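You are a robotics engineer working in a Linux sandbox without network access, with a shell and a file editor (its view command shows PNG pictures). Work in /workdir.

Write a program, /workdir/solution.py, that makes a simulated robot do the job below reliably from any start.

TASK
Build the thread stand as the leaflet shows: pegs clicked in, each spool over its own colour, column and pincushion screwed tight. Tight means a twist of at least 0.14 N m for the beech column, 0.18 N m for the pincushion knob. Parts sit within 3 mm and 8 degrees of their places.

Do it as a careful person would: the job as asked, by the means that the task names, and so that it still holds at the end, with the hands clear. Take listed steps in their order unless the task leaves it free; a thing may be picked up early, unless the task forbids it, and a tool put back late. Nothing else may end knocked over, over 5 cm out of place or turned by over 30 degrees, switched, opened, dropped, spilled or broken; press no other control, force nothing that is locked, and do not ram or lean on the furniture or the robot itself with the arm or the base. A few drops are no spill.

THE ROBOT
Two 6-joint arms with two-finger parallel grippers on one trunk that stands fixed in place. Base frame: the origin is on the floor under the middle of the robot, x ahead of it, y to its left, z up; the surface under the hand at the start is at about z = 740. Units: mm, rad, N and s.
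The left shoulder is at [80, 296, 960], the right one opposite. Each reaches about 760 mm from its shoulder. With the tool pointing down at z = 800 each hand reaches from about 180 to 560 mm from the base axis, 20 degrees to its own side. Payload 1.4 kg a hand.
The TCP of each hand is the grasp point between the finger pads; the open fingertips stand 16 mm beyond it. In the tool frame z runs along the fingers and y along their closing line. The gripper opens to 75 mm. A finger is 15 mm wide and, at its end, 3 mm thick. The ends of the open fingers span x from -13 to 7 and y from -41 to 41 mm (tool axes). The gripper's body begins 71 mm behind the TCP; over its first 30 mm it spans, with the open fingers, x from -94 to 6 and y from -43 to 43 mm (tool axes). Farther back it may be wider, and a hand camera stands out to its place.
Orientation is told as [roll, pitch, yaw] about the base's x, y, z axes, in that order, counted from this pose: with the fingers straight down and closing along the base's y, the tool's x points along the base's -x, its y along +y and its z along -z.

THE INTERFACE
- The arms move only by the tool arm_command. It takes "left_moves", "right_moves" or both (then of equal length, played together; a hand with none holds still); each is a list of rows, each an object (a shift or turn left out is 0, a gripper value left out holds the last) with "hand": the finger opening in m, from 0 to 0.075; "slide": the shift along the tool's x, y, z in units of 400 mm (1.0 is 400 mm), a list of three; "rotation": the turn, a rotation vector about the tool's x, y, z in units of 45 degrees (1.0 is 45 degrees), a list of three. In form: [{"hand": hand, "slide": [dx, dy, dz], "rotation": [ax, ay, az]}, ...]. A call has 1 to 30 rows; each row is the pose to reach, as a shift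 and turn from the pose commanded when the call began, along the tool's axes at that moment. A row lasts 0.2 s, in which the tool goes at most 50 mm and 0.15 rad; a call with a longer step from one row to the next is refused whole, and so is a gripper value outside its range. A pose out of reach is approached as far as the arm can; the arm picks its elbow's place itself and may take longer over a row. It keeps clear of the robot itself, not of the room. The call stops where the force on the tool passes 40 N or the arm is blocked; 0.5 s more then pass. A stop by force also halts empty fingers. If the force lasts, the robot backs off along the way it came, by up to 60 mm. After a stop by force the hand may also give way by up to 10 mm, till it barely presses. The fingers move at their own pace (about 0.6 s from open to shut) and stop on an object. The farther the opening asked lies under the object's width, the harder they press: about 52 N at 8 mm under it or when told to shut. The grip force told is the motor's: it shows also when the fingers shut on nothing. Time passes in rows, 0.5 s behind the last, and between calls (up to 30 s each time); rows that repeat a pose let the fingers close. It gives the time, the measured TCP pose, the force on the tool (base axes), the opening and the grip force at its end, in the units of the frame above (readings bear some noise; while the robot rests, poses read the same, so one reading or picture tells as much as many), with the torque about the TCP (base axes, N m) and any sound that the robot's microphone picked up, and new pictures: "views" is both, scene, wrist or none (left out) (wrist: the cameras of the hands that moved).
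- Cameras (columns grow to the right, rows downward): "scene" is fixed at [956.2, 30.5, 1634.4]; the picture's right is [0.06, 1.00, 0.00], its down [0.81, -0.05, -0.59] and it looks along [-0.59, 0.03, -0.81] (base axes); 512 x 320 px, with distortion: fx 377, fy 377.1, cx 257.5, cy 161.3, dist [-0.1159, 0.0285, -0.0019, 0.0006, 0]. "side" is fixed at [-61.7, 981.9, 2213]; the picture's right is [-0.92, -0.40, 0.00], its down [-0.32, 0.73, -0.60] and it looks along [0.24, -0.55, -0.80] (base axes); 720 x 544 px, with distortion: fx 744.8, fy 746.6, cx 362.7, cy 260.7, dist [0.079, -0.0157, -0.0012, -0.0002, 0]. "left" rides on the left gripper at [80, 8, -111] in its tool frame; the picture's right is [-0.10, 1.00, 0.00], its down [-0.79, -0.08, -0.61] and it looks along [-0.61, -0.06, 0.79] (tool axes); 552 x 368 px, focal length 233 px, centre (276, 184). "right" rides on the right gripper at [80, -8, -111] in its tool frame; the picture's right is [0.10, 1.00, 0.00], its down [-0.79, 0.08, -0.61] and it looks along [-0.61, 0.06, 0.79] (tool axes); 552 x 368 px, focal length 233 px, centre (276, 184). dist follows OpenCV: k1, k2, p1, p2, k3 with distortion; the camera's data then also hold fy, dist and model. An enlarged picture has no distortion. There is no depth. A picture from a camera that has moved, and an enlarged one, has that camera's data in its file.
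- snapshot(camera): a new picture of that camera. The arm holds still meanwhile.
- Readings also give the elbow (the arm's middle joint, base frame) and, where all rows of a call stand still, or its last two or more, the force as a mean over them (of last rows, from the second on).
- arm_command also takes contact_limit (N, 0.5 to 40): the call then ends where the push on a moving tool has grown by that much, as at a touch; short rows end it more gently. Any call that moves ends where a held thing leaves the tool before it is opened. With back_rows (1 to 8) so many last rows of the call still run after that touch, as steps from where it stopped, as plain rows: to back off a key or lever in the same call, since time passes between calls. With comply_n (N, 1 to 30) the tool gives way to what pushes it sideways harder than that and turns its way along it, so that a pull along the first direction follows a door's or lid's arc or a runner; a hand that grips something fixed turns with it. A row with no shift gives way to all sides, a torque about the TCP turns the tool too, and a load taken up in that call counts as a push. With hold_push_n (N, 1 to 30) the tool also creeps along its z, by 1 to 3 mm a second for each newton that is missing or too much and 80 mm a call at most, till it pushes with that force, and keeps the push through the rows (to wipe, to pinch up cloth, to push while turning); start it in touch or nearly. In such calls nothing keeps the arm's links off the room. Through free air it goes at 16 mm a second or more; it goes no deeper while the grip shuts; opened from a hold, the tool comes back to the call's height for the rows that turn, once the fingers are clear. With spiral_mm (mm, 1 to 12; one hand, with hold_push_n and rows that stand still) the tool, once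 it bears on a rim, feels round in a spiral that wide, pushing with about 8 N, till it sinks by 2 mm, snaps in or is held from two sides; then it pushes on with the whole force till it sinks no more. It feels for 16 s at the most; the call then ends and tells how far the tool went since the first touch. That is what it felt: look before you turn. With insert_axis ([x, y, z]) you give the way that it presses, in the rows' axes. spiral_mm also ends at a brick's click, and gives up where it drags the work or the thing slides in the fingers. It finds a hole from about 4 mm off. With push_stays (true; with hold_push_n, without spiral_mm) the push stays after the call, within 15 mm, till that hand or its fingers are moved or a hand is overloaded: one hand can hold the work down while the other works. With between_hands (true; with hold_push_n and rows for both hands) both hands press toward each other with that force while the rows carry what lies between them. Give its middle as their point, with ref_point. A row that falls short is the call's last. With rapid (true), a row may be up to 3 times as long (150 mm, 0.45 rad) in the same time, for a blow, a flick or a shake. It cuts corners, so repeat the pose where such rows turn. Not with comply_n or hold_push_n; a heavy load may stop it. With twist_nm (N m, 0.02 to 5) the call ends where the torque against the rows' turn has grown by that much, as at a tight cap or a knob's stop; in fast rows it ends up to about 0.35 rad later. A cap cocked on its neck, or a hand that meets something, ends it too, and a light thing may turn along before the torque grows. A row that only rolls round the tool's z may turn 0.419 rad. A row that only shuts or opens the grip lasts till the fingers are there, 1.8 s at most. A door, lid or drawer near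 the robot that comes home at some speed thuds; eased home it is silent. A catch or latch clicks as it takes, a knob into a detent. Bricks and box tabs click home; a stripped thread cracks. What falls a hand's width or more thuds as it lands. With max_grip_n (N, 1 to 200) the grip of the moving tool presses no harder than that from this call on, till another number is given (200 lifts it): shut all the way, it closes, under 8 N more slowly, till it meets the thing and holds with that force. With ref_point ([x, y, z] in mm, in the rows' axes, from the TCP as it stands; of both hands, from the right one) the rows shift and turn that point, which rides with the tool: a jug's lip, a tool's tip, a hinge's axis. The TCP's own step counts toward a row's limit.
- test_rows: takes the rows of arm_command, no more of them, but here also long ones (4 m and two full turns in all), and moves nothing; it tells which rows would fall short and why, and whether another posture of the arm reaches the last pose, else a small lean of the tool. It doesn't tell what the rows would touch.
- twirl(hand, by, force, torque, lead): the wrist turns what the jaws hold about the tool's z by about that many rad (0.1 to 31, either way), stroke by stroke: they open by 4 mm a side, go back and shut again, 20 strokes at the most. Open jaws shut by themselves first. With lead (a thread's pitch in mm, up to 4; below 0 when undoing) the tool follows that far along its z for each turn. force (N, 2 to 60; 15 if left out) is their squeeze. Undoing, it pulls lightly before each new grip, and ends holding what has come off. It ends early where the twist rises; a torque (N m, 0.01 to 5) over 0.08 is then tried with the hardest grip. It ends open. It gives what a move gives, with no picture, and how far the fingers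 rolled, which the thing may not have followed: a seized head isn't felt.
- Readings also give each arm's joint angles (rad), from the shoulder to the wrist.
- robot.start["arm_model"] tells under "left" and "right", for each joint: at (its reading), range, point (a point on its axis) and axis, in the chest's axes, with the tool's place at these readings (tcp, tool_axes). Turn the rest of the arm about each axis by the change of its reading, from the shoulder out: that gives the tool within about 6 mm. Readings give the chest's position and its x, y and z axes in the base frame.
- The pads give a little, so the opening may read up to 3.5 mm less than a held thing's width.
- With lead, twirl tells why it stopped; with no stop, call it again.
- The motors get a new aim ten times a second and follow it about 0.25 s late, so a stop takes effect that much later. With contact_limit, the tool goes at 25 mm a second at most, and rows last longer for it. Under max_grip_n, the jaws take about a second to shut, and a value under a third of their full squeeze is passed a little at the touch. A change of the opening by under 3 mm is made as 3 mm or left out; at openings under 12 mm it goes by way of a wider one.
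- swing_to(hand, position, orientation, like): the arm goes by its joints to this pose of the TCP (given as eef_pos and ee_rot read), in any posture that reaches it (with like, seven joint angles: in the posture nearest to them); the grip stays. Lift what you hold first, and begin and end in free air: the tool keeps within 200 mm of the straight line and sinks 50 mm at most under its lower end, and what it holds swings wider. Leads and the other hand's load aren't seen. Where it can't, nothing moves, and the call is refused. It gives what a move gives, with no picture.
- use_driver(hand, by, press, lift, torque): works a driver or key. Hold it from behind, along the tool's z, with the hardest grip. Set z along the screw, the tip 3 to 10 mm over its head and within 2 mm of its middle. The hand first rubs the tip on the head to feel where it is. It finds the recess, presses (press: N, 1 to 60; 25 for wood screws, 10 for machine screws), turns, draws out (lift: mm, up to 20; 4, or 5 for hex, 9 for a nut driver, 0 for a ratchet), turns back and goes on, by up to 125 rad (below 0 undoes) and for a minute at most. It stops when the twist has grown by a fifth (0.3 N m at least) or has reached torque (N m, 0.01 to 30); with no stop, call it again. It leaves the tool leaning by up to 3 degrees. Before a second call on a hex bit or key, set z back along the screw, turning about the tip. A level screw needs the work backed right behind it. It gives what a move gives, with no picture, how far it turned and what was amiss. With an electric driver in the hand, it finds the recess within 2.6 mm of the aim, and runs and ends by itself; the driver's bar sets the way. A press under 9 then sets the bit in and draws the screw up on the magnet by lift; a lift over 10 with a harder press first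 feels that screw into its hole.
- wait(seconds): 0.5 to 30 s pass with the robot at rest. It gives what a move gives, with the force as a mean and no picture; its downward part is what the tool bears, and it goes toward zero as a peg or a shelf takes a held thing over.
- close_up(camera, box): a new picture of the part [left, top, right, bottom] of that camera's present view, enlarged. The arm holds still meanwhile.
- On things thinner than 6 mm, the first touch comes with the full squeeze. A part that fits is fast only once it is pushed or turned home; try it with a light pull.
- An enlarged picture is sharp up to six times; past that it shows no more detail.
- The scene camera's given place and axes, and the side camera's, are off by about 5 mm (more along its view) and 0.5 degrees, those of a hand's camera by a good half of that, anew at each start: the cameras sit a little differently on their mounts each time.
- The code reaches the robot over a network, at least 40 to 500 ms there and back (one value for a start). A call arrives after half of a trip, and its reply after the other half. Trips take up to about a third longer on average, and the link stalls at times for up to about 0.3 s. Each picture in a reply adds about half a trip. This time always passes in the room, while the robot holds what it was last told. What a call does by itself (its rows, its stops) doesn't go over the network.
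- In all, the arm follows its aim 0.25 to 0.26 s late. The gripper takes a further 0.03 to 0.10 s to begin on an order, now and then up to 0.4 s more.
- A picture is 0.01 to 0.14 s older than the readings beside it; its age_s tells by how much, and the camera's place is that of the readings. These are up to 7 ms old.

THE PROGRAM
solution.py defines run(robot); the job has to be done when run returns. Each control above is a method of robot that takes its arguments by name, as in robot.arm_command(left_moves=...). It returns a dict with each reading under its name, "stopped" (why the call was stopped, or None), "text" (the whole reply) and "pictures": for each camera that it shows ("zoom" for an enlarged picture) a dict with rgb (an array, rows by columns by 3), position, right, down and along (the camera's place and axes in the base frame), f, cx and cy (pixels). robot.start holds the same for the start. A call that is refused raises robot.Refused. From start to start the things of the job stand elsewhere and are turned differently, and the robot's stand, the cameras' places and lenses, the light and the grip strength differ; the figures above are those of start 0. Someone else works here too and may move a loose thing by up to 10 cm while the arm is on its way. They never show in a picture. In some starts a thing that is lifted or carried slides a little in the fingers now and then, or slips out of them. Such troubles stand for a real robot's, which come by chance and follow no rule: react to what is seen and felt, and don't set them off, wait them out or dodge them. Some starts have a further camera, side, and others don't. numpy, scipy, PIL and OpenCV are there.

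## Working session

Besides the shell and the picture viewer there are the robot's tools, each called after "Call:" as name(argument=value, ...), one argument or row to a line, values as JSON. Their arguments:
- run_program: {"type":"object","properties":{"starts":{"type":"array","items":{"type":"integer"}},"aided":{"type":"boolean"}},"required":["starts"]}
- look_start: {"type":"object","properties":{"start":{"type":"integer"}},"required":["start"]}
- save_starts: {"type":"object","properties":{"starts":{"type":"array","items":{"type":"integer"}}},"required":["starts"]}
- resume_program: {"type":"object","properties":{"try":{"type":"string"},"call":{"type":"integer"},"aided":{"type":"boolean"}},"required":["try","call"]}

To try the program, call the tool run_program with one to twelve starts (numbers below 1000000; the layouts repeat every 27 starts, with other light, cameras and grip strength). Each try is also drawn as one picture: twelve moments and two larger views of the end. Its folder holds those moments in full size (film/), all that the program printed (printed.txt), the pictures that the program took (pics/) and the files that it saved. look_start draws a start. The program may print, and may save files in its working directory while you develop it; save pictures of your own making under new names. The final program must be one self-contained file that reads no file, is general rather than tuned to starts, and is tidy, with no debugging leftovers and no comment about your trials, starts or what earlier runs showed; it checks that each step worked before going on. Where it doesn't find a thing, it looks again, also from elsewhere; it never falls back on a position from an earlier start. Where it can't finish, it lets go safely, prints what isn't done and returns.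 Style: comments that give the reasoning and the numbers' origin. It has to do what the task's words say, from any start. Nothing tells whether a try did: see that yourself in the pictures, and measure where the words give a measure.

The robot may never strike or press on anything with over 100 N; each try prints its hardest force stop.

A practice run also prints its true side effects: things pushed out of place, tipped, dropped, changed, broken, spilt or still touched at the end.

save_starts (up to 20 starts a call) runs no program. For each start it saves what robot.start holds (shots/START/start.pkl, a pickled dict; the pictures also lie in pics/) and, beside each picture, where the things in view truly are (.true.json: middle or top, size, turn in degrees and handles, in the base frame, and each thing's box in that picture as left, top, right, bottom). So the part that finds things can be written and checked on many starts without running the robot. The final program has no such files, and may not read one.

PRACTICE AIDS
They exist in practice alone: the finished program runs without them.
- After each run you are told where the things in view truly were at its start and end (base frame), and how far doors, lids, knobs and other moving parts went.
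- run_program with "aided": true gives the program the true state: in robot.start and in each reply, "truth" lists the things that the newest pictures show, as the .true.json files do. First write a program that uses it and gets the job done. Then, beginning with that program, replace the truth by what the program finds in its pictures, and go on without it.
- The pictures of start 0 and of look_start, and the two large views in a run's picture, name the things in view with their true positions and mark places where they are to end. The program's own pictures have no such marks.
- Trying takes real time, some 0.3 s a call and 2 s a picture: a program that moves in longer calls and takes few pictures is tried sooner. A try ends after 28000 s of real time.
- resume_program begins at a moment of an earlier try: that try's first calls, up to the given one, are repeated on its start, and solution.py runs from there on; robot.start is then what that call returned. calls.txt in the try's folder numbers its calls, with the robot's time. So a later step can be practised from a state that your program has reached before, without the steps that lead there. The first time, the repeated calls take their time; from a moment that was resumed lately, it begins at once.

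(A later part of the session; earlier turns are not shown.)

```bash
cd /workdir && cat src/p8_skills.py
```

```text
# ---------------------------------------------------------------------------------------- taking and leaving

def shut(arm, kind):
    """Closes the fingers, and tells whether they have a part of this kind between them."""
    arm.relax(0)
    note("   shut", kind.name, arm.opening)  #dev
    return abs(arm.opening + 1.3 - kind.width) < 2.2          # the pads give by 1.3 mm


def over(pose, thing):
    """The tool's pose straight above this one at which the fingertips are clear of a thing."""
    lowest = carry(pose, finger_points(thing.kind.width))[:, 2].min()
    return shift(max(thing.solids()[:, 4].max() + 14 - lowest, 0) * Z) @ pose


def leave(arm, part):
    """Opens the fingers round a part and draws them up."""
    arm.relax(part.kind.width + RELEASE_PLAY)
    if arm.held:
        arm.held = None
        part.attach(None)
    arm.line(over(arm.pose, part))


def miss(bench, thing):
    """A part isn't where it was thought to be: forgets it and searches for it."""
    print(f"The {thing} isn't where it was expected; looking for it.")
    bench.things.remove(thing)
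    hunt(bench, thing.kind, thing.colour, thing.middle)
    raise Setback(f"the {thing} has turned up elsewhere")


def pick(bench, hold):
    """Takes a loose part. It is sighted from just above, and once more between the open fingers."""
    arm, thing, kind = hold.arm, hold.thing, hold.thing.kind
    for attempt in range(4):
        own, cost = rate_picks(bench, arm, thing, hold.lean)
        cost += bool(attempt) * norm(difference(thing.pose @ own, arm.pose)[:, 3:], axis=1)
        if np.isinf(cost.min()):
            raise Setback(f"the {thing} can't be taken as planned")
        grip = own[cost.argmin()]
        step = difference(over(thing.pose @ grip, thing), arm.pose)
        if attempt and norm(step[:2]) < 6 and norm(step[3:]) < 0.12:
            break
        bench.approach(arm, over(thing.pose @ grip, thing), kind.width + PICK_PLAY)
        if not bench.spot(arm, thing, 20):
            miss(bench, thing)
    arm.line(thing.pose @ grip, 9)
    note("   down", err(arm, thing.pose @ grip))  #dev
    if not bench.spot(arm, thing, 4):
        arm.line(over(arm.pose, thing))
        miss(bench, thing)
    target = carry(thing.pose @ grip, pad(hold.lean)[None])[0]
    arm.aim(pad(hold.lean), target, 2.0, slack=2.0, kicks=4)
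    note("   aimed", err(arm, thing.pose @ grip))  #dev
    if arm.locate(pad(hold.lean))[2] > target[2] + 8 or not shut(arm, kind):     # a tray's rim may stop a finger
        thing.failed.append(arm.pose[:3, 1])
        arm.relax(kind.width + PICK_PLAY)
        arm.line(over(arm.pose, thing))
        raise Setback(f"the fingers didn't get the {thing}")
    if kind is not BOBBIN and not (kind is PEG and thing.upright):        # those may stand on holders
        bench.vacant.append((thing.ground, kind.shape.radius))
    # The fingers draw the part into their middle, and square to them.
    grasp = upended(kind, inv(arm.pose) @ thing.pose)
    grasp = about(np.cross(Y, grasp[:3, 2]), grasp[1, 2]) @ grasp
    grasp[1, 3] = 0
    arm.held, arm.source = thing, arm.pose
    thing.host, thing.own, thing.slots, thing.failed = arm, grasp, None, []
    arm.line(shift(30 * Z) @ arm.pose, 8)


def set_down(bench, arm, tool):
    """Lets go of the held part at a pose of the tool at which it touches the ground."""
    bench.approach(arm, shift(30 * Z) @ tool)
    arm.line(tool, 6, free=False)
    arm.lower(4)
    leave(arm, arm.held)


def rest_on(bench, arm, place, lying):
    """Stands or lays the held part on a vacant place."""
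    part = arm.held
    tools, cost = rate_rests(bench, arm, part, part.own, place, lying)
    if np.isinf(cost.min()):
        raise Setback(f"the {part} can't be set down")
    set_down(bench, arm, tools[cost.argmin()])
    if not lying:
        part.pose = shift(place) @ about(Z, yaw_of(part.pose))
    if not bench.spot(arm, part, 25):
        miss(bench, part)


# ---------------------------------------------------------------------------------------- putting parts on

def watch_base(bench, arm, radius=10.0):
    """Measures the base from where the hand is. If it has been moved, finds it, and the step is planned anew."""
    if not bench.spot_base(arm, radius):
        print("The base isn't where it was expected; looking for it.")
        withdraw(bench, arm)
        find_base(bench, arm)
        raise Setback("the base has been found again")


def sight_mouth(bench, arm, seat):
    """Where a seat's mouth is, as this hand's camera sees it now.

    Pegs and shelf have play, so a seat on one of them is measured on that part itself. If it doesn't show,
    it is checked from elsewhere. After that the base has to do, as the held part may just be hiding it.
    """
    watch_base(bench, arm)
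    if seat.host.kind in (PEG, SHELF) and bench.inspect(arm, seat.host) is None and not seat.doubted:
        seat.doubted, seat.under.done = True, False
        withdraw(bench, arm)
        find_base(bench, arm)
        raise Setback(f"the {seat.host} doesn't show in its place")
    return carry(seat.pose, seat.kind.lead * Z[None])[0]


def hover(arm, mouth, height):
    """The tool's pose that has the held part upright and ready to be lowered onto a mouth."""
    return arm.poised(shift(mouth) @ about(Z, yaw_of(arm.held.pose)) @ inv(arm.held.own), height)


def line_up(bench, arm, seat, offset):
    """Brings the held part, upright, about 7 mm over the mouth of its seat. Returns where the mouth is.

    Only a small last correction is trusted without another look, and only if the elbow has kept still.
    """
    part = arm.held
    for _ in range(10):
        bench.gauge(arm)
        foot = part.own[:3, 3]
        mouth = sight_mouth(bench, arm, seat) + arm.pose[:3, :2] @ offset * (1, 1, 0)
        q, aside = arm.solve(foot, mouth), arm.aside(foot, mouth)
        note("   line_up aside %.1f tilt %.1f height %.1f" % (aside, np.degrees(tilt_of(arm.tool(q) @ part.own)), part.place[2] - mouth[2]))  #dev
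        if aside > 6 or tilt_of(arm.tool(q) @ part.own) > 0.035 or not 3 < part.place[2] - mouth[2] < 13:
            arm.line(hover(arm, mouth, 8), 6)
            continue
        arm.aim(foot, mouth, 0.5, height=7, slack=3.5)
        note("   aimed", 260 * (arm.solve(foot, mouth) - arm.q)[[PITCH, YAW]], "%.0f" % (1e3 * (arm.q - q)[ELBOW]))  #dev
        if aside < 2.5 and arm.aside(foot, mouth) < 1.2 and abs(arm.q - q)[ELBOW] < 0.03:
            return mouth
    raise Setback(f"the {part} can't be lined up with its seat")


def enter(arm, mouth):
    """Lowers the held part onto a mouth and coaxes it in with 4 N. Tells whether it has sunk in.

    The chamfers draw it in from 2 mm off, and it then sinks by 3 mm or more. The camera may misjudge the
    depth by 2 mm, but not what the coaxing adds to it; so that counts twice.
    """
    part = arm.held
    arm.lower(part.place[2] - mouth[2] + min(part.kind.lead / 2.2, 8))
    note("   lowered", part.place - mouth, arm.force)  #dev
    depth = first = mouth[2] - part.place[2]
    if depth < 4.5:
        arm.press(4, part.own[:3, 3], wiggle=1.0)
        note("   coaxed", part.place - mouth, arm.force)  #dev
        depth = mouth[2] - part.place[2]
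    if 2 * depth - first > 3.3:
        return True
    # It stands on the rim. That tells its height, and so how far it is along the camera's line of sight.
    ray = part.place - arm.locate(arm.lens[:3, 3])
    part.pose = shift(ray * depth / ray[2]) @ part.pose
    return False


def click_in(bench, arm, seat, mouth):
    """Presses a peg harder and harder till its catch is heard to snap, or its collar is seen to be down."""
    peg = arm.held
    for force in range(8, 33, 3):                    # push fits take 5 to about 25 N
        try:
            arm.press(force, peg.own[:3, 3])
        except Setback:
            if not snapped(arm):
                raise
        note("   pressed", force, peg.place - mouth, arm.force, snapped(arm))  #dev
        if snapped(arm):
            return True
        if norm((peg.place - mouth)[:2]) > 6:        # it is on the rim after all, and swings in the fingers
            break
    arm.relax()
    bench.gauge(arm)
    depth = sight_mouth(bench, arm, seat) - peg.place
    note("   no snap", depth)  #dev
    return depth[2] > PEG.lead - 2.5 and norm(depth[:2]) < 3


def snapped(arm):
    return "snap" in arm.heard or "click" in arm.heard


def slide_on(bench, arm, seat):
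    """Takes a part that has found its pin down along it, to just above its seat.

    Tells whether it has got half way, and hasn't merely given way in the fingers.
    """
    part, kind, floor = arm.held, seat.kind, seat.pose[2, 3]
    goal = shift([*(part.place + seat.pose[:3, 3])[:2] / 2, floor + kind.drop - 1]) @ about(Z, yaw_of(part.pose))
    if part.place[2] > goal[2, 3] + 2:
        arm.line(goal @ inv(part.own), 6, free=False)
    note("   slid", part.place - seat.pose[:3, 3], arm.force)  #dev
    if part.place[2] > goal[2, 3] + 4:
        arm.press(4, part.own[:3, 3], wiggle=1.0)
        note("   coaxed", part.place - seat.pose[:3, 3], arm.force)  #dev
    bench.gauge(arm)
    return part.place[2] < floor + (kind.lead + kind.drop) / 2 and tilt_of(part.pose) < 0.2


def put(bench, arm, seat):
    """Puts the held part on its seat and lets go of it."""
    part, kind = arm.held, seat.kind
    bench.use(arm)
    bench.gauge(arm)
    mischief(bench, arm, seat)  #dev
    tools, cost = rate_places(bench, arm, kind, part.own, seat.pose)
    if np.isinf(cost.min()):
        raise Setback(f"the {part} can't be put on as it is held")
    bench.approach(arm, arm.poised(shift(kind.lead * Z) @ tools[cost.argmin()], 20))
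    # The camera is least sure along its line of sight, so later tries feel along the tool's x first.
    for offset in ((0, 0), (0, 0), (0, 0), (1.5, 0), (-1.5, 0), (0, 1.3), (0, -1.3), (3, 0), (-3, 0)):
        mouth, arm.heard = line_up(bench, arm, seat, offset), ""
        if enter(arm, mouth):
            watch_base(bench, arm)
            if click_in(bench, arm, seat, mouth) if kind is PEG else slide_on(bench, arm, seat):
                break
        note("   MISSED", offset)  #dev
        arm.line(shift((mouth[2] + 14 - part.place[2]) * Z) @ arm.pose, 6, free=False)
    else:
        raise Setback(f"the {part} doesn't go on")
    yaw = kind.least_turn(yaw_of(inv(seat.pose) @ part.pose))
    seat.part, arm.held, part.host, part.own, part.home = part, None, seat.host, seat.own @ about(Z, yaw), seat.own
    leave(arm, part)


def excess(bench, arm, seat):
    """How far a part stands above its seat. If it shows there from no side, the seat is open again."""
    part, heights = seat.part, []
    for yaw in (None, 0.8, -0.8):
        if yaw:
            bench.face(arm, part.middle, 230, yaw, 0.4)
        watch_base(bench, arm, 15)
        if seat.host.kind is SHELF:                  # it may have spun
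            bench.inspect(arm, seat.host)
        height = bench.inspect(arm, part, seat.kind.lead)
        note("   excess", height)  #dev
        if height is not None:
            heights.append(height)
            if height < HOME:
                break
    if not heights:
        seat.part = None
        miss(bench, part)
    return heights[-1]


def reach_for(bench, arm, part, lean, yaw):
    """Takes the open fingers down round a mounted part."""
    bench.approach(arm, over(shift(part.place) @ grips(part.kind, lean, yaw), part), part.kind.width + RELEASE_PLAY)
    for attempt in range(6):
        watch_base(bench, arm, 15)
        goal = shift(part.place + part.kind.drop / 2 * Z) @ grips(part.kind, lean, yaw)
        step = difference(goal, arm.pose)
        if norm(step[:2]) > 4 and attempt % 2 == 0:
            arm.line(shift(-step[2] * Z) @ goal)
            continue
        arm.line(goal, 9, free=False)
        note("   reached", err(arm, goal))  #dev
        if arm.locate(pad(lean))[2] < carry(goal, pad(lean)[None])[0, 2] + 10:
            return
        arm.line(shift(14 * Z) @ arm.pose, 6, free=False)         # a fingertip has landed on the part
    raise Setback(f"the fingers don't get down round the {part}")


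def press_home(bench, seat):
    """Takes a part that has stuck on its way down, and presses it on."""
    part = seat.part
    arm, lean, yaw = best_grip(bench, part)
    reach_for(bench, arm, part, lean, yaw)
    if shut(arm, part.kind):
        arm.press(25 if part.kind is PEG else 8, pad(lean), wiggle=1.0)
    leave(arm, part)


# ---------------------------------------------------------------------------------------- turning

def wind(arm, part, grip, since, until, push):
    """Turns a gripped part clockwise from one angle to another, counted from the tool's pose grip, pressing it down."""
    axis, angles = shift(part.place), since + (until - since) * ease(int((until - since) / 0.09) + 2)
    arm.bear_along(arm.joints(axis @ about(Z, -angles) @ inv(axis) @ grip), push, (inv(grip) @ axis)[:3, 3])
    note("   piece", err(arm, axis @ about(Z, -until) @ inv(axis) @ grip), state(arm))  #dev


def turning(bench, part):
    """Turns a mounted part clockwise, stroke after stroke. Yields the arm and the angle every half radian."""
    kind = part.kind
    arm, lean, first, last = best_stroke(bench, part)
    note("   strokes", arm.side, np.degrees([lean, first, last]))  #dev
    marks = np.linspace(0, first - last, max(1, round((first - last) / 0.5)) + 1)
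    reach_for(bench, arm, part, lean, first)
    while shut(arm, kind):
        grip = arm.pose
        for since, until in zip(marks, marks[1:]):
            wind(arm, part, grip, since, until, 7.0)
            yield arm, until - since
        arm.relax(kind.width + RELEASE_PLAY)
        watch_base(bench, arm, 20)
        yaws = last + (first - last) * ease(int((first - last) / 0.09) + 2)
        arm.glide(arm.joints(shift(part.place + kind.drop / 2 * Z) @ grips(kind, lean, yaws)))
    raise Setback(f"the fingers didn't get the {part}")


def screw(bench, seat):
    """Screws a part down till the twist is well past what counts as tight.

    The torque that is read holds about 0.15 N m of the joints' friction, and some noise. So it is counted from
    what it reads while the part runs freely, and what it shows beyond tight is added up from piece to piece.
    """
    part, turned, idle, surplus = seat.part, 0.0, [0.15] * 3, 0.0
    for arm, angle in turning(bench, part):
        turned += angle
        twist = arm.moment[2] - np.median(idle)
        surplus = max(surplus + twist / part.kind.twist - 1.15, 0)
        if surplus > 1.5 or turned > 60:             # the longer of the two threads has six turns
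            break
        if not surplus:
            idle.append(arm.moment[2])
    note("   screwed", turned, twist, "crack" in arm.heard)  #dev
    leave(arm, part)
    if turned > 60:
        raise Setback(f"the {part} doesn't get tight")
    print(f"The {part} is tight at {twist:.2f} N m after {turned / (2 * np.pi):.1f} turns.")


def turn_base(bench, column, angle):
    """Turns the base clockwise by its column, which only tightens that further; by one stroke at most.

    The fingers would slip on the column before the base slid under its whole weight. So the hand bears
    a part of that, and a larger one the next time if the base hasn't followed.
    """
    arm, lean, first, last = best_stroke(bench, column)
    angle, before = min(angle, first - last), bench.base.pose
    note("   stroke", arm.side, np.degrees([lean, first, last]))  #dev
    reach_for(bench, arm, column, lean, (first + last + angle) / 2)
    if not shut(arm, COLUMN):
        raise Setback("the fingers didn't get the column")
    wind(arm, column, arm.pose, 0, angle, -bench.heft)
    arm.press(3, pad(lean))
    note("   set down", state(arm))  #dev
    bench.base.slots = None
    leave(arm, column)
    withdraw(bench, arm)
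    find_base(bench, arm)
    note("   turned", angle, yaw_of(inv(bench.base.pose) @ before), bench.heft)  #dev
    if yaw_of(inv(bench.base.pose) @ before) < angle / 2:
        bench.heft += 2.5


def true_up(bench, seat):
    """Turns the shelf, which spins freely on the column, till its pins stand as the leaflet shows them."""
    shelf = seat.part
    arm, lean, yaw = best_grip(bench, shelf, -seat.skew)
    reach_for(bench, arm, shelf, lean, yaw)
    if shut(arm, SHELF):
        watch_base(bench, arm)
        bench.inspect(arm, shelf)
        axis = shift(shelf.place)
        turns = axis @ about(Z, -seat.skew * ease(8)) @ inv(axis)
        arm.glide(arm.joints(turns @ arm.pose), free=False)
        shelf.pose = turns[-1] @ shelf.pose
    leave(arm, shelf)
    watch_base(bench, arm)
    bench.inspect(arm, shelf)
    note("   trued", np.degrees(seat.skew))  #dev


def withdraw(bench, arm):
    """Takes a hand, with what it holds, straight up till it is higher than the stand."""
    if arm.gripping and not arm.held:
        arm.relax(arm.opening + RELEASE_PLAY)
    lowest = carry(arm.pose, bench.bulk(arm, arm.WIDEST))[:, 2].min()
    if lowest < bench.top + 15:
        arm.line(shift((bench.top + 20 - lowest) * Z) @ arm.pose, free=False)
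```

```bash
cd /workdir && cat src/p5_bench.py && cat src/dev.py
```

```text
# ---------------------------------------------------------------------------------------- the work place

class Bench:
    """The two arms and what is known to stand before them."""

    CHEST, LEDGE = 130.0, (165.0, 875.0)     # how far ahead the robot's own front reaches; and its ledge, and how high
    SIGHT = np.array([-np.sin(0.3), 0, np.cos(0.3)])   # the middle of the camera's sector that the fingers leave free
    # The share of a model's edges that a picture has to bear out. Things that are there reach 0.45 to 0.8.
    CREDIBLE = 0.4

    def __init__(self, robot):
        self.Refused = robot.Refused
        self.surveyed = self.clear = False
        self.calibration = Calibration()
        self.arms = [Arm(robot, side, self.calibration) for side in ("left", "right")]
        self.arms[1].partner, self.arms[0].partner = self.arms
        self.base = Thing(BASE, shift([430, 0, BASE.foot]))      # until it is found: in the middle of the arms' reach
        self.things = [self.base]
        self.discs = None                                        # the colours under the sockets
        self.working = None                                      # the arm that has the space
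        self.approached = np.eye(4)                              # where the tool last went to work
        self.mishaps = []                                        # those such poses at which the work went wrong
        self.vacant = []                                         # flat places that parts have been taken from
        self.heft = 7.5                                          # the upward pull with which the base is turned
        self.leaflet = np.inf                                    # how far ahead the leaflet may begin
        # The hands travel above this: at first above the tallest part, the column.
        self.floor = TRAY + COLUMN.shape.top

    def solids(self, *without):
        return np.vstack([np.zeros((0, 5))] + [thing.solids() for thing in self.things if thing not in without])

    @property
    def stand(self):
        """The base and all that has been mounted on it."""
        return [thing for thing in self.things if thing.mounted or thing is self.base]

    @property
    def top(self):
        """How high the stand reaches as it now is."""
        return max(thing.solids()[:, 4].max() for thing in self.stand)

    @property
    def free_arms(self):
        return [arm for arm in self.arms if not arm.held]

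    # ---- moving about

    def clearance(self, tools, points, solids, floor=TRAY):
        """How near points that ride with the tool come to anything, for each of the tool's poses."""
        cloud = carry(tools, points)
        # The fingertips have to go down to the table; the rest stays above the trays' rims.
        floor = floor + np.interp(points[:, 2], (-10, 10), (8, -15))
        room = np.min([cloud[..., 2] - floor, cloud[..., 0] - self.CHEST, (cloud[..., ::2] - self.LEDGE).max(-1)], (0, -1))
        low, high = cloud.reshape(-1, 3).min(0) - 30, cloud.reshape(-1, 3).max(0) + 30
        near = ((solids[:, :2] + solids[:, 2:3] > low[:2]) & (solids[:, :2] - solids[:, 2:3] < high[:2])).all(1)
        near &= (solids[:, 4] > low[2]) & (solids[:, 4] > solids[:, 3])
        return np.minimum(room, gap(cloud, solids[near]))

    def overhang(self, tools):
        """How far the hand reaches into the leaflet's space at each pose. The leaflet leans back by 30 degrees."""
        corners = carry(tools, np.vstack([grid(*limits) for limits in BOXES] + [pad(0)]))
        return np.maximum(corners[..., 0] - 0.5 * (corners[..., 2] - TABLE) - self.leaflet, 0).max(-1)

    @staticmethod
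    def bulk(arm, opening):
        """Points all over a hand and what it holds, in the tool's axes."""
        points = hand_points(opening)
        return np.vstack([points, carry(arm.held.own, arm.held.kind.shape.rims())]) if arm.held else points

    def park(self, arm):
        self.travel(arm, shift([270, 470 * arm.sign, 980]) @ hand_turn(0.7 * arm.sign, 0))

    def use(self, arm):
        """Gives the space to this arm: the other one goes out to its own side."""
        if self.working is not arm:
            self.park(self.arms[arm is self.arms[0]])
            self.working = arm

    def travel(self, arm, pose, opening=None):
        """Takes the tool up, across and down to a pose, high enough to pass everything by 25 mm."""
        points, solids = self.bulk(arm, max(arm.opening, opening or 0)), self.solids(arm.held)
        ends = np.array([arm.q, arm.joints(pose)])
        # On the way the elbow stays well bent, or else no straighter than at the nearer end.
        bends = np.interp(range(40), (7, 12, 27, 32), np.insert(np.clip(ends[:, ELBOW] - STRAIGHT, 0.18, 0.5), 1, (0.5, 0.5)))
        ends = unfold(ends)
        heights = np.array([arm.tool()[2, 3], pose[2, 3]])
        ways = []
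        for rise in (0, 15, 30, 50, 75, 100, 135, 170):
            tops = ends + np.outer(heights.max() + rise - heights, np.eye(6)[2])
            way = np.vstack([np.linspace(ends[0], tops[0], 8), np.linspace(*tops, 24), np.linspace(tops[1], ends[1], 8)])
            way = np.clip(fold(way, least_bend=bends), LOWEST + 0.05, HIGHEST - 0.05)
            ways.append((self.clearance(arm.tool(way[8:-8]), points, solids, self.floor).min(), way))
            if ways[-1][0] >= 25:
                break
        way = max(ways, key=lambda one: one[0])[1]
        steps = difference(chain(way[1:]), chain(way[:-1]))
        length = np.r_[0, np.cumsum(np.maximum(norm(steps[:, :3], axis=1), 320 * norm(steps[:, 3:], axis=1)) + 1e-6)]
        marks = length[-1] * ease(int(length[-1] / 26) + 4)
        arm.glide(np.array([np.interp(marks, length, angles) for angles in way.T]).T, opening)

    def approach(self, arm, pose, opening=None):
        """Takes a hand to the pose from which it is to go down and work."""
        self.use(arm)
        self.approached = pose
        self.travel(arm, pose, opening)

    def viewpoint(self, arm, target, distance, yaw=0.0, lean=0.2):
        """The pose nearest to the wished one from which the hand camera has the target in free sight.

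        yaw counts from the line between the arm's shoulder and the target.
        """
        options = grid(span(2.1, 0.15), np.arange(-0.5, 0.75, 0.1), distance * np.array([0.85, 1, 1.2, 1.45]))
        outward = target - arm.mount[:3, 3]
        turns = hand_turn(np.arctan2(outward[1], outward[0]) + options[:, 0], options[:, 1])
        tools = shift(target) @ turns @ shift(-np.outer(options[:, 2], self.SIGHT) - arm.lens[:3, 3])
        cost = abs(options[:, 0] - yaw) + 2 * abs(options[:, 1] - lean) + 3 * abs(np.log(options[:, 2] / distance))
        cost[(arm.margin(tools) < 0.05) | (self.overhang(tools) > 0)] = np.inf
        points, solids = self.bulk(arm, arm.WIDEST), self.solids(arm.held)
        for index in np.argsort(cost)[:np.isfinite(cost).sum()]:
            if self.clearance(tools[index], points, solids, self.floor) > 25:
                return tools[index]
        raise Setback(f"the {arm.side} hand can't get a view of {np.round(target)}")

    def face(self, arm, target, distance, yaw=0.0, lean=0.2):
        """Takes a hand's camera to where it sees a target."""
        self.use(arm)
        self.travel(arm, self.viewpoint(arm, target, distance, yaw, lean), None if arm.held else arm.WIDEST)

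    def nearest_arm(self, place):
        return min(self.arms, key=lambda arm: norm(place - arm.mount[:3, 3]) - 60 * (arm is self.working))

    # ---- looking at a thing

    def look(self, arm, thing, around):
        """A picture that holds a thing and so many millimetres round it."""
        shape = thing.kind.shape
        ring = circle(shape.radius + around, 8)
        ends = (shape.solids[:, 3].min() - (0 if thing.upright else around), shape.top + (0 if thing.upright else around))
        return View.take(arm, carry(thing.pose, np.vstack([np.c_[ring, np.full(8, z)] for z in ends])))

    def credible(self, view, kind, sighting):
        """Whether a sighting is good enough to act on. Bobbins and pincushion also have to be pink or red."""
        if kind is BASE:
            # Each part on it adds its own play, so right and wrong fits alike score less as the stand grows.
            return sighting.support > max(0.46 - 0.014 * len(self.stand), 0.25) and sighting.coverage > 0.08
        if sighting.support < self.CREDIBLE or sighting.coverage < 0.25:
            return False
        return kind not in (BOBBIN, CUSHION) or reddish(view.band_hue(kind, sighting.pose, None))

    def sight_fingers(self, arm):
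        """Ties the camera to the open fingertips; its place on the hand is given only to about 3 mm."""
        view = View.take(arm, carry(arm.pose, grid([0], (-55, 55), (25, -15))))
        view.faces = []
        offsets = grid(span(7, 1.25), span(7, 1.25), span(12, 3)) @ view.camera[:3, :3].T
        sighting = search(view, Fingertips(arm.opening), [view.tool], offsets, spread(5, 0.005), None)
        shown = carry(inv(view.camera) @ sighting.pose, pad(0)[None])
        note("   fingers", arm.side, "%.2f" % sighting.support, carry(inv(view.tool) @ sighting.pose, pad(0)[None]) - pad(0))  #dev
        if sighting.support > 0.6:
            self.calibration.update(arm.slots, lambda errors: (carry(arm.true_lens(errors), shown) - pad(0))[:, 0],
                                    0.4 ** 2 * np.eye(3))

    def sight_base(self, view, radius):
        """Looks for the base, with all that has been mounted on it, within a radius of where it was.

        A narrow search leaves it turned as it was: often little more than its round rim is in the picture.
        """
        shape, pose = Shape.of(self.stand, self.base.pose), self.base.pose
        step, tilt = 2.5 / sharpness(shape), min(radius / 1000, 0.06)
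        return search(view, shape, pose @ about(Z, span(min(radius / 250, np.pi / 5), 0.16)),
                      grid(span(radius, step), span(radius, step), span(radius / 10, 4 * step)),
                      spread((radius / 2, radius / 2, radius / 4), (tilt, tilt, radius / 400)), self.solids(*self.stand), pose)

    def spot_base(self, arm, radius):
        """Measures the base from where the hand is. Returns False if it isn't where it was."""
        view = self.look(arm, self.base, radius)
        sighting = self.sight_base(view, radius)
        seen(view, "base", self.base, sighting)  #dev
        return self.credible(view, BASE, sighting) and self.learn(view, self.base, sighting)

    def spot(self, arm, thing, radius):
        """Measures a loose part from where the hand is. Returns False if it isn't where it was."""
        view, shape = self.look(arm, thing, radius + 4).suited(thing.kind, thing.pose)
        step = 2.5 / sharpness(shape)
        spreads = spread((20, 20, 5), (0.03, 0.03, 0.2) if thing.upright else 0.15)
        sighting = search(view, shape, [thing.pose], grid(span(radius, step), span(radius, step), [0]), spreads,
                          self.solids(thing), sides=thing.kind.sides)
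        seen(view, "spot", thing, sighting)  #dev
        return self.credible(view, thing.kind, sighting) and self.learn(view, thing, sighting)

    def inspect(self, arm, part, high=0.0):
        """Measures a mounted part. It has a millimetre of play on its pin, and may stand up to high mm too high.

        Returns how far it stands above its seat, or None if it doesn't show there.
        """
        view, kind = self.look(arm, part, 6 + high / 2), part.kind
        group = [thing for thing in self.things if part in (thing, thing.host)]     # the shelf goes with its bobbins
        home = part.host.pose @ shift(part.home[:3, 3]) @ about(Z, yaw_of(part.own))
        ray = (part.middle - view.eye) / norm(part.middle - view.eye)
        sighting = search(view, Shape.of(group, part.pose), [home], grid(span(3, 1), span(3, 1), np.arange(0, high + 1, 1.5)),
                          spread((1, 1, 0.7 + high), 0.02) + np.pad(np.outer(5 * ray, 5 * ray), (0, 3)),
                          self.solids(*group), home, sides=kind.sides)
        seen(view, "inspect", part, sighting)  #dev
        # The picture leaves the distance in doubt by about 1.5 mm. That the part is on its pin, within
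        # 0.6 mm as a rule, narrows this down; and if it is home, its seat's height settles it.
        offset = (sighting.pose - home)[:3, 3]
        likely = offset - ray * (offset[:2] @ ray[:2]) / (ray[:2] @ ray[:2] + (0.6 / 1.5) ** 2)
        if sighting.support < self.CREDIBLE - 0.05 or sighting.coverage < 0.3 or norm(likely[:2]) > 4:
            return None
        if not kind.twist:
            part.pose = shift(-ray * offset[2] / ray[2] if likely[2] < HOME else likely - offset) @ sighting.pose
        return likely[2]

    def gauge(self, arm):
        """Measures how the part sits in the fingers.

        It can swing about the closing line, and slide along its axis or across the pads. A slight shift across
        looks much like the other two together, most of all on a peg. So a new pose has to fit better than
        the old one, and far better if it has such a shift.
        """
        part, shape = arm.held, arm.held.kind.shape
        view, solids = self.look(arm, part, 12), self.solids(part)
        pose, pivot = part.pose, carry(view.tool, pad(0)[None])[0]
        along, closing = pose[:3, 2], view.tool[:3, 1]
        across, lever = np.cross(closing, along), pose[:3, 3] - pivot
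        old = best = view.reduced(pivot, 4.5).fit(shape, pose, spread(0.01, 0.0001), solids, (3,))
        if old.coverage < 0.2:                       # the stand hides it
            return
        for slide, aside, swings, gain in ((3, 0.3, span(0.05, 0.0125), 0.04), (18, 7, span(0.6, 0.05), 0.18)):
            bar = max((best if part.kind is PEG else old).support + gain, best.support + 0.04)
            if bar < 0.7:
                modes = np.array([np.r_[min(aside, 3) * across, 0, 0, 0], np.r_[0.3 * closing, 0, 0, 0], np.r_[2 * along, 0, 0, 0],
                                  np.r_[0, 0, 0, 0.1 * along], 0.02 * np.r_[np.cross(closing, lever), closing],
                                  0.002 * np.r_[np.cross(across, lever), across]])
                sighting = search(view, shape, shift(pivot) @ about(closing, swings) @ shift(-pivot) @ pose,
                                  grid(span(slide, 1), span(aside, 1)) @ (along, across), modes.T @ modes, solids, tries=min(slide, 8))
                if sighting.support > bar and sighting.coverage > 0.7 * old.coverage:
                    best = sighting
        seen(view, "held", part, best)  #dev
        if best.support < 0.25:
            raise Setback(f"the {part} doesn't show in the fingers")
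        part.pose = best.pose

    def learn(self, view, thing, sighting):
        """Takes a thing's pose from a sighting; one that stands upright also corrects the calibration."""
        if tilt_of(sighting.pose) > 0.1 and thing is not self.base:
            thing.pose, thing.slots = sighting.pose if thing.kind.sides else unspun(sighting.pose), None
            return True
        arm, calibration = view.arm, self.calibration
        relative = inv(view.camera) @ sighting.pose
        # The distance comes from the size in the picture, and the models' radii are good to about 0.1 mm.
        ray = sighting.pose[:3, 3] - view.eye
        noise = 4 * sighting.covariance + spread(0.0, 0.3 / thing.kind.shape.radius)
        noise[:3, :3] += np.outer(ray, ray) * (0.12 / thing.kind.shape.radius + 0.001) ** 2

        def misfit(unknowns):
            errors, place = unknowns[:, :-4], unknowns[:, -4:]
            pose = arm.true_tool(errors, view.q) @ arm.true_lens(errors) @ relative
            return difference(pose, shift(place[:, :3]) @ about(Z, place[:, 3]))

        def update():
            return calibration.update(np.r_[arm.slots, thing.slots], misfit, noise + calibration.UNEXPLAINED)

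        if thing.slots is None or not update():
            note("      new slots", thing, thing.slots is None)  #dev
            # A new thing, or one that has been moved: only its height is known. Loose parts stand on
            # the table or a tray, 4 mm apart.
            thing.slots = calibration.enrol([*sighting.pose[:2, 3], thing.kind.foot, yaw_of(sighting.pose)],
                                            [100, 100, 0.3 if thing.kind in (BASE, PEG) else 4, 1])
            if not update():
                note("      REJECTED", thing)  #dev
                thing.slots = None
                if thing is self.base:
                    return False
        for other in self.things:
            if other.slots is not None:
                other.pose = shift(calibration.state[other.slots[:3]]) @ about(Z, calibration.state[other.slots[3]])
        # The next move starts from this very posture, so this sighting counts for more than the filter's
        # mean. The filter only lends it the height and the knowledge that the thing stands level.
        view.refresh()
        pose = view.camera @ relative
        if thing.slots is not None:
            level = shift([*pose[:2, 3], thing.place[2]]) @ about(Z, yaw_of(pose))
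            doubt = np.diag([1.0 + calibration.covariance[thing.slots[2], thing.slots[2]], 0.003 ** 2, 0.003 ** 2])
            pose = displaced(pose, noise[:, 2:5] @ np.linalg.solve(noise[2:5, 2:5] + doubt, difference(level, pose)[2:5]))
        thing.pose = shift(pose[:3, 3]) @ about(Z, yaw_of(pose))
        return True
# ---- dev hooks
import pickle, time
np.set_printoptions(linewidth=200, suppress=True, precision=1)
DEV = {}
class Spy:
    """logs every call's text (without the readings) to texts.txt"""
    def __init__(s, robot):
        s.r = robot; s.start = robot.start; s.Refused = robot.Refused; s.n = 0; s.t0 = time.time(); s.f = open('texts.txt', 'w'); s.truth = robot.start.get('truth') or []; s.last = robot.start
    def __getattr__(s, name):
        def call(**kw):
            s.n += 1
            if s.last['clock'] > CAP or time.time() - s.t0 > 3 * CAP: raise Cap()
            r = getattr(s.r, name)(**kw)
            if r.get('truth'): s.truth = r['truth']
            if 'clock' in r: s.last = r
            keep = [l for l in r['text'].split('\n') if not l.startswith(('left_', 'right_', 'chest', 'clock')) and 'allow a turn' not in l and 'of its own' not in l]
            rows = [len(v) for k, v in kw.items() if k.endswith('moves')]
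            s.f.write(f"{s.n} {time.time()-s.t0:.1f} {name} {rows} t={r.get('clock')} {r.get('stopped')} | {' | '.join(keep)}\n"); s.f.flush()
            for l in keep:
                if 'heard' in l or 'stopped' in l: note('      !!', s.n, l[:200])
            return r
        return call
_note = open('notes.txt', 'w')
def note(*a): print(*a, file=_note, flush=True)
def spy(robot):
    DEV['robot'] = Spy(robot); DEV['log'] = open('views.pkl', 'wb'); DEV['n'] = 0
    pickle.dump(dict(robot.start), DEV['log'])
    return DEV['robot']
import sys
_plays = open('plays.txt', 'w')
def played(arm, before, batch):
    f = lambda v: ' '.join('%.1f' % x for x in v)
    print(DEV['robot'].n, arm.side[0], sys._getframe(2).f_code.co_name, sys._getframe(3).f_code.co_name, len(batch), f(1e3 * before), '|', f(1e3 * (batch[-1] - before)), '|', f(1e3 * (arm.q - before)), '|', f(arm.force), file=_plays, flush=True)
_said = []
def print(*a, _print=print, **k):
    if not k:
        note('PRINT', *a)
        if a in _said or str(a[0]).endswith('is on.'): return
        _said.append(a)
    _print(*a, **k)
def watch(bench): DEV['bench'] = bench
def now(): return 'call %d t=%.0f real %.0f' % (DEV['robot'].n, DEV['robot'].last['clock'], time.time() - DEV['robot'].t0)
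STOP_AFTER = None
def enough(bench, seats): return STOP_AFTER is not None and sum(s.done for s in seats) >= STOP_AFTER
NAMES = dict(base='base', column='column', peg='peg', spool='cotton', shelf='shelf', bobbin='pink', pincushion='cushion')
def truth_of(bench, thing):
    T = [t for t in DEV['robot'].truth if NAMES[thing.kind.name] in t['name']]
    if not T: return ''
    t = min(T, key=lambda t: norm(np.array(t['centre']) - thing.middle - DEV.get('frame', 0)))
    if thing.kind is BASE: DEV['frame'] = np.array(t['centre']) - thing.place * (1, 1, 0) - 760 * Z
    return 'T(%d %d %d y%d t%d)' % (*t['centre'], t['yaw'], t['tilt'])
def seen(view, tag, thing=None, sighting=None):
    b = DEV['bench']; DEV['n'] += 1
    pickle.dump(dict(n=DEV['n'], call=DEV['robot'].n, tag=tag, side=view.arm.side, jpg=cv2.imencode('.jpg', np.ascontiguousarray(view.rgb), [1, 96])[1], focal=view.focal, centre=view.centre, q=view.q, opening=view.arm.opening,
                     errors=view.arm.errors.copy(), cast=view.arm.cast, kind=thing and thing.kind.name, before=thing and thing.pose, pose=sighting and sighting.pose, support=sighting and sighting.support,
                     things=[(t.kind.name, t.colour, t.pose, t.mounted, t is thing) for t in b.things], truth=DEV['robot'].truth), DEV['log']); DEV['log'].flush()
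    if thing:
        d = difference(sighting.pose, thing.pose); R = view.tool[:3, :3] if tag == 'held' else np.eye(3)
        note('     #%d' % DEV['n'], tag, thing, 'sup %.2f cov %.2f' % (sighting.support, sighting.coverage), d[:3] @ R, np.degrees(d[3:] @ R), truth_of(b, thing))
def err(arm, pose):
    e = difference(arm.tool(), pose); return f'{e[:3]} {np.degrees(e[3:])}'
def state(arm): return f'z {arm.tool()[2,3]:.1f} F {arm.force} Mz {arm.moment[2]:.2f} w {arm.opening} lag {((arm.command-arm.q)*1e3).round().astype(int) if arm.command is not None else None}'

DROPS = {(443, 81): ('column', 1, 0), (505, 45): ('peg', 2, 0), (498, 3): ('peg', 1, 0.5), (327, 115): ('peg', 4, 0), (422, 17): ('spool', 1, 0), (364, 42): ('spool', 2, 0.5), (518, -75): ('shelf', 1, 0), (311, 113): ('pincushion', 1, 0.4), (321, -3): ('column', 1, 0.5), (457, 24): ('spool', 3, 0.85), (443, 106): ('bobbin', 2, 0.5)}
def mischief(bench, arm, seat):
    c = [t['centre'][:2] for t in DEV['robot'].start.get('truth') or [] if 'base' in t['name']]
    d = c and [v for k, v in DROPS.items() if norm(np.subtract(k, c[0])) < 3]
    if not d or d[0][0] != seat.kind.name: return
    DEV['puts'] = DEV.get('puts', 0) + 1
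    if DEV['puts'] != d[0][1]: return
    if d[0][2]:
        step = (seat.pose[:3, 3] - arm.held.place) * (1, 1, 0) * d[0][2]; step[2] = (bench.top if d[0][2] > .6 else 800) + 20 - arm.held.place[2]
        bench.travel(arm, shift(step) @ arm.pose)
    note('DROP', arm.held, arm.held.place, now())
    arm.relax(seat.kind.width + 12); arm.relax(0)
    raise Setback('dropped on purpose')

CAP = 3300
class Cap(BaseException): pass
_run = run
def run(robot):
    try: _run(robot)
    except Cap: note('CAP', now()); print('CAP')
```

```bash
cd /workdir && cat k10.py && ls runs 2>/dev/null | tail -30; ls -d */ | head -30; grep -n "confirm\|hunted\|SETBACK\|DROP\|spot peg" $(ls -d */031_start30* 031_start30* 2>/dev/null | head -1)/notes.txt | sed -n 1,80p
```

```text
from vw import *
COLLAR = Shape((4, 0, 11.1, "s"), (8.92, 11.1, 18.7, "bfs"), (4, 18.7, 64, ""), (2.43, 64, 67.2, "tf"))
C2 = Shape((4, 0, 11.1, ""), (8.92, 11.1, 18.7, "bfs"), (4, 18.7, 64, ""))
b, L = read('031_start30')
for l in L.values():
    if l['kind'] == 'peg' and l['tag'] in ('confirm', 'spot') and l['support'] > 0.4:
        v, t = restore(b, l); v = v.reduced(l['pose'][:3, 3], 4.5)
        r = [v.fit(c, l['pose'], spread(0.01, 0.0001), None, (3,)) for c in (COLLAR, C2)]
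        print(l['n'], l['tag'], l['pose'][:3, 3].round(), round(np.degrees(tilt_of(l['pose']))), '%.2f' % l['support'], ['%.2f %.2f' % (x.support, x.coverage) for x in r])
029_start25
029_start3
029_start4
029_start5
029_start8
029_start9
030_start15
030_start2
030_start33
030_start38
030_start40
030_start41
030_start43
030_start46
030_start49
030_start50
030_start51
030_start53
031_start27
031_start28
031_start30
031_start31
031_start32
031_start34
031_start35
031_start36
031_start39
031_start43
031_start45
031_start47
pics/
runs/
shots/
src/
src_019/
src_021/
src_024/
src_026/
src_028/
src_029/
src_030/
src_031/
start0/
v/
36:     #29 confirm white spool sup 0.55 cov 1.00 [-1.2 -1.8  2. ] [-0.4 -0.3  2. ] T(395 -329 764 y-7 t0)
39:hunted white spool [ 389.9 -336.4  744.4] 8.537736462515939e-07 T(395 -329 764 y-7 t0)
40:     #31 confirm bobbin sup 0.63 cov 1.00 [1.4 3.8 0.3] [-5.1 -4.2 23.9] T(658 -179 754 y154 t31)
42:hunted bobbin [ 659.1 -186.5  749.4] 31.496108495933854 T(658 -179 754 y154 t31)
163:     #60 spot peg sup 0.62 cov 1.00 [-3.  -0.2  3.5] [0.2 0.1 0. ] T(401 232 780 y-92 t0)
165:     #61 spot peg sup 0.64 cov 1.00 [-0.3 -2.   0.9] [ 0.2 -0.   0. ] T(401 232 780 y-92 t0)
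167:     #62 spot peg sup 0.73 cov 1.00 [-1.6  2.8  0.4] [-1.1  0.7  3.3] T(401 232 780 y-92 t0)
171:DROP peg [460.6  88.9 812.3] call 270 t=636 real 1263
173:SETBACK dropped on purpose call 272 t=639 real 1267
175:     #65 confirm peg sup 0.32 cov 1.00 [-29.6   2.6   7.4] [  0.7 100.5  -1.8] T(452 132 747 y170 t96)
176:     #66 confirm peg sup 0.36 cov 1.00 [-47.5  -1.1   7.3] [-1.5 95.5  0.6] T(452 132 747 y170 t96)
177:     #67 confirm peg sup 0.35 cov 1.00 [-8.7  4.1  0.1] [-0.2  2.8 -2. ] T(452 132 747 y170 t96)
178:     #68 confirm peg sup 0.35 cov 1.00 [ 3.3  0.8 -1.1] [ 0.1 -4.5  2.5] T(452 132 747 y170 t96)
179:     #70 confirm peg sup 0.22 cov 1.00 [ 23.  -28.1  -7.8] [-39.   38.3 -85.1] T(452 132 747 y170 t96)
180:     #71 confirm peg sup 0.19 cov 1.00 [ 23.6 -44.1  -8.6] [-40.8  36.9 -91. ] T(452 132 747 y170 t96)
181:     #81 confirm peg sup 0.28 cov 1.00 [18.8 21.6  0.2] [  66.7   10.9 -139.5] T(407 401 780 y-92 t0)
182:     #82 confirm peg sup 0.35 cov 1.00 [ 9.1 -3.5 -1.6] [ 13.1  15.8 -74.5] T(407 401 780 y-92 t0)
183:     #83 confirm peg sup 0.33 cov 1.00 [18.2 18.9  8.4] [109.4  44.7 -94.6] T(407 401 780 y-92 t0)
184:     #84 confirm peg sup 0.24 cov 1.00 [ 8.2 29.1  0.7] [  58.4   19.1 -126.5] T(407 401 780 y-92 t0)
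185:     #85 confirm peg sup 0.34 cov 1.00 [22.9 -1.9 -1.4] [-69.3   3.5 152.9] T(452 132 747 y170 t96)
186:     #86 confirm peg sup 0.31 cov 1.00 [-30.6  -6.8   7.3] [-0.2 96.3  0.3] T(452 132 747 y170 t96)
187:     #87 confirm peg sup 0.33 cov 1.00 [ 22.3 -33.4  -8.6] [-46.5  25.1 -60.1] T(485 359 780 y-92 t0)
188:     #88 confirm peg sup 0.35 cov 1.00 [-14.9  -2.2  -1.4] [ 1.9  0.  34. ] T(485 359 780 y-92 t0)
189:     #89 confirm peg sup 0.32 cov 1.00 [-12.2 -78.2  -0.5] [  -0.1   12.4 -178.8] T(485 359 780 y-92 t0)
190:     #90 confirm peg sup 0.14 cov 1.00 [  4.4 -74.4   1. ] [  -0.     5.9 -179.5] T(485 359 780 y-92 t0)
191:     #91 confirm peg sup 0.37 cov 1.00 [ -6.8 -80.4   0.7] [  -1.2    7.5 -164.7] T(485 359 780 y-92 t0)
192:     #92 confirm peg sup 0.34 cov 1.00 [ 26.6 -31.9  -7.2] [-41.   39.2 -86.6] T(485 359 780 y-92 t0)
193:     #102 confirm peg sup 0.49 cov 1.00 [-22.8 -11.1   7.4] [ 0.  93.8 -0. ] T(452 132 747 y170 t96)
194:     #103 spot peg sup 0.41 cov 1.00 [ 7.  -7.3 -0.4] [-0.   0.4 -1.1] T(452 132 747 y170 t96)
195:hunted peg [ 183.  -260.6  754. ] 93.70236315266457 T(452 132 747 y170 t96)
197:SETBACK the peg has turned up elsewhere call 358 t=894 real 1615
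199:     #104 spot peg sup 0.77 cov 1.00 [0.  0.1 0.2] [0.4 0.4 0. ] T(485 359 780 y-92 t0)
202:     #105 spot peg sup 0.80 cov 1.00 [-0.2 -0.1  1.3] [0.2 0.6 2.2] T(485 359 780 y-92 t0)
228:     #116 spot peg sup 0.75 cov 1.00 [ 1.6 -1.7 -0.7] [0.1 0.3 0. ] T(404 316 780 y-92 t0)
231:     #117 spot peg sup 0.78 cov 1.00 [-0.4  0.9  0.6] [ 0.1  0.8 -1.3] T(404 316 780 y-92 t0)
269:     #134 spot peg sup 0.73 cov 1.00 [-1.4 -1.  -0.5] [-0.   0.2  0. ] T(407 401 780 y-92 t0)
272:     #135 spot peg sup 0.83 cov 1.00 [0.3 0.6 0.1] [ 0.   0.5 -2.5] T(407 401 780 y-92 t0)
294:     #144 spot peg sup 0.63 cov 1.00 [ 0.5 -0.8 -1.6] [ 0.2  0.2 -2.1] T(482 269 780 y-92 t0)
297:     #145 spot peg sup 0.68 cov 1.00 [ 0.5 -0.8 -0.8] [0.1 0.3 0.3] T(482 269 780 y-92 t0)
321:     #154 spot peg sup 0.68 cov 0.66 [ -9.1 -16.3  -0.1] [ 0.  -0.6  0.2] T(470 -53 798 y-151 t0)
322:     #155 spot peg sup 0.72 cov 0.76 [ -7.2 -14.8  -0. ] [-0.  -0.6 -0.2] T(470 -53 798 y-151 t0)
323:     #156 spot peg sup 0.73 cov 0.80 [ -6.3 -13.6   3. ] [-0.  -0.7 -0. ] T(470 -53 798 y-151 t0)
324:     #157 spot peg sup 0.56 cov 1.00 [-7.8  5.5  1.9] [ 0.  -0.5  1. ] T(470 -53 798 y-151 t0)
326:     #158 spot peg sup 0.57 cov 1.00 [-0.5 -3.1 -1.2] [ 0.  -3.4 -0.7] T(470 -53 798 y-151 t0)
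330:SETBACK the fingers didn't get the peg call 524 t=1189 real 2049
332:     #159 spot peg sup 0.57 cov 0.55 [  8.3 -19.5   0.2] [-0.   3.3  0.8] T(470 -53 798 y-151 t0)
333:     #160 spot peg sup 0.81 cov 0.47 [ 10.9 -12.7   0.3] [-0.   1.6 -0.7] T(470 -53 798 y-151 t0)
334:     #161 spot peg sup 0.32 cov 0.65 [14.3 17.8  2.4] [-0.4 -3.7 -6.2] T(470 -53 798 y-151 t0)
336:     #173 confirm peg sup 0.33 cov 1.00 [25.8 -2.4 -9.2] [-18.4 -65.2 -25.2] T(436 12 798 y168 t0)
337:     #174 confirm peg sup 0.30 cov 1.00 [32.5 -3.3 -7.8] [-19.1 -70.1 -25.5] T(436 12 798 y168 t0)
338:     #175 confirm peg sup 0.34 cov 1.00 [13.1  5.8  1.3] [ 0.3 -3.7 -1.6] T(470 -53 798 y-151 t0)
339:     #176 confirm peg sup 0.43 cov 1.00 [-26.4  22.8  -0.7] [-5.1  4.9 90.2] T(470 -53 798 y-151 t0)
340:     #177 confirm peg sup 0.28 cov 1.00 [12.9 -1.4  0.1] [ 0.1  0.1 -1.2] T(542 -41 798 y-158 t0)
341:     #178 confirm peg sup 0.11 cov 1.00 [-1.   3.4  0.5] [ 0.4  0.2 13.9] T(542 -41 798 y-158 t0)
342:     #188 confirm peg sup 0.32 cov 1.00 [  0.7 -24.8  -0.5] [-20.6  18.7  88.7] T(436 12 798 y168 t0)
343:     #189 confirm peg sup 0.28 cov 1.00 [-3.7 -1.  -2.6] [ 12.8  21.1 -59.2] T(436 12 798 y168 t0)
344:     #190 confirm peg sup 0.31 cov 1.00 [-11.5   8.4  -3. ] [-3.3 23.4 14.8] T(452 132 747 y170 t96)
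345:     #191 confirm peg sup 0.35 cov 1.00 [-37.4   4.4   7.6] [-0.8 95.7  0.9] T(452 132 747 y170 t96)
346:     #192 confirm peg sup 0.33 cov 1.00 [ 15.  -21.3  -9.6] [-45.8  28.3 -51.2] T(452 132 747 y170 t96)
347:     #193 confirm peg sup 0.32 cov 1.00 [-4.1  1.9  0.8] [-2.7  0.1 -1.5] T(452 132 747 y170 t96)
348:     #194 confirm peg sup 0.36 cov 1.00 [  4.3 -78.7  -0.5] [  -1.3    7.5 -165.4] T(452 132 747 y170 t96)
349:     #195 confirm peg sup 0.39 cov 1.00 [  4.5 -76.7  -1.1] [  -0.9    6.5 -166.8] T(452 132 747 y170 t96)
350:     #196 confirm peg sup 0.27 cov 1.00 [-6.3 -0.2 -0.1] [-1.8 -0.   0.3] T(452 132 747 y170 t96)
351:     #197 confirm peg sup 0.22 cov 1.00 [ 6.2  2.8 -0.3] [-2.7 -0.2  1.2] T(452 132 747 y170 t96)
352:     #207 confirm peg sup 0.51 cov 1.00 [  0.5 -25.5  -0.3] [-41.9  32.7  98.3] T(452 132 747 y170 t96)
353:     #208 spot peg sup 0.28 cov 1.00 [12.4  9.  -1.2] [-3.8 -3.   1. ] T(452 132 747 y170 t96)
354:     #209 confirm peg sup 0.37 cov 1.00 [ 0.6 47.2 -1.8] [  0.8   3.7 135.9] T(452 132 747 y170 t96)
355:     #210 spot peg sup 0.24 cov 1.00 [-4.3  4.9  0.1] [-1.7  0.6 -1.1] T(452 132 747 y170 t96)
356:     #211 confirm peg sup 0.53 cov 1.00 [-4.4 59.8 11.6] [ 11.4 -66.3 152.6] T(452 132 747 y170 t96)
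357:     #212 confirm peg sup 0.44 cov 1.00 [ 4.  31.5 -0.6] [ 43.7  34.4 -97.6] T(452 132 747 y170 t96)
358:     #213 confirm peg sup 0.34 cov 1.00 [-13.2   4.5  -3.1] [-3.   0.5 -0. ] T(452 132 747 y170 t96)
359:     #214 confirm peg sup 0.58 cov 1.00 [-6.6 28.3  8. ] [ 73.   72.8 -66.9] T(452 132 747 y170 t96)
360:     #215 spot peg sup 0.24 cov 1.00 [-3.7  0.7 -1.3] [-3.1  0.1 -1.1] T(452 132 747 y170 t96)
361:     #216 confirm peg sup 0.29 cov 1.00 [-26.  -41.1  -8.6] [-34.1 -42.7 100.7] T(452 132 747 y170 t96)
362:     #217 spot peg sup 0.49 cov 1.00 [ 3.4 -1.4 -0.1] [-0.5  0.  -0.1] T(452 132 747 y170 t96)
363:hunted peg [189.5 587.1 754.7] 94.39688693309142 T(452 132 747 y170 t96)
365:SETBACK the peg has turned up elsewhere call 653 t=1584 real 2589
368:     #218 spot peg sup 0.39 cov 0.62 [ 7.6 15.9 -0.1] [-0.2  0.  -0.8] T(452 132 747 y170 t96)
370:     #220 confirm peg sup 0.36 cov 1.00 [-43.5  -5.1   7.4] [-0.7 93.2  0.8] T(452 132 747 y170 t96)
371:     #221 confirm peg sup 0.37 cov 1.00 [ 4.8 22.6 -2.9] [ 14.5  18.1 -74.1] T(452 132 747 y170 t96)
```

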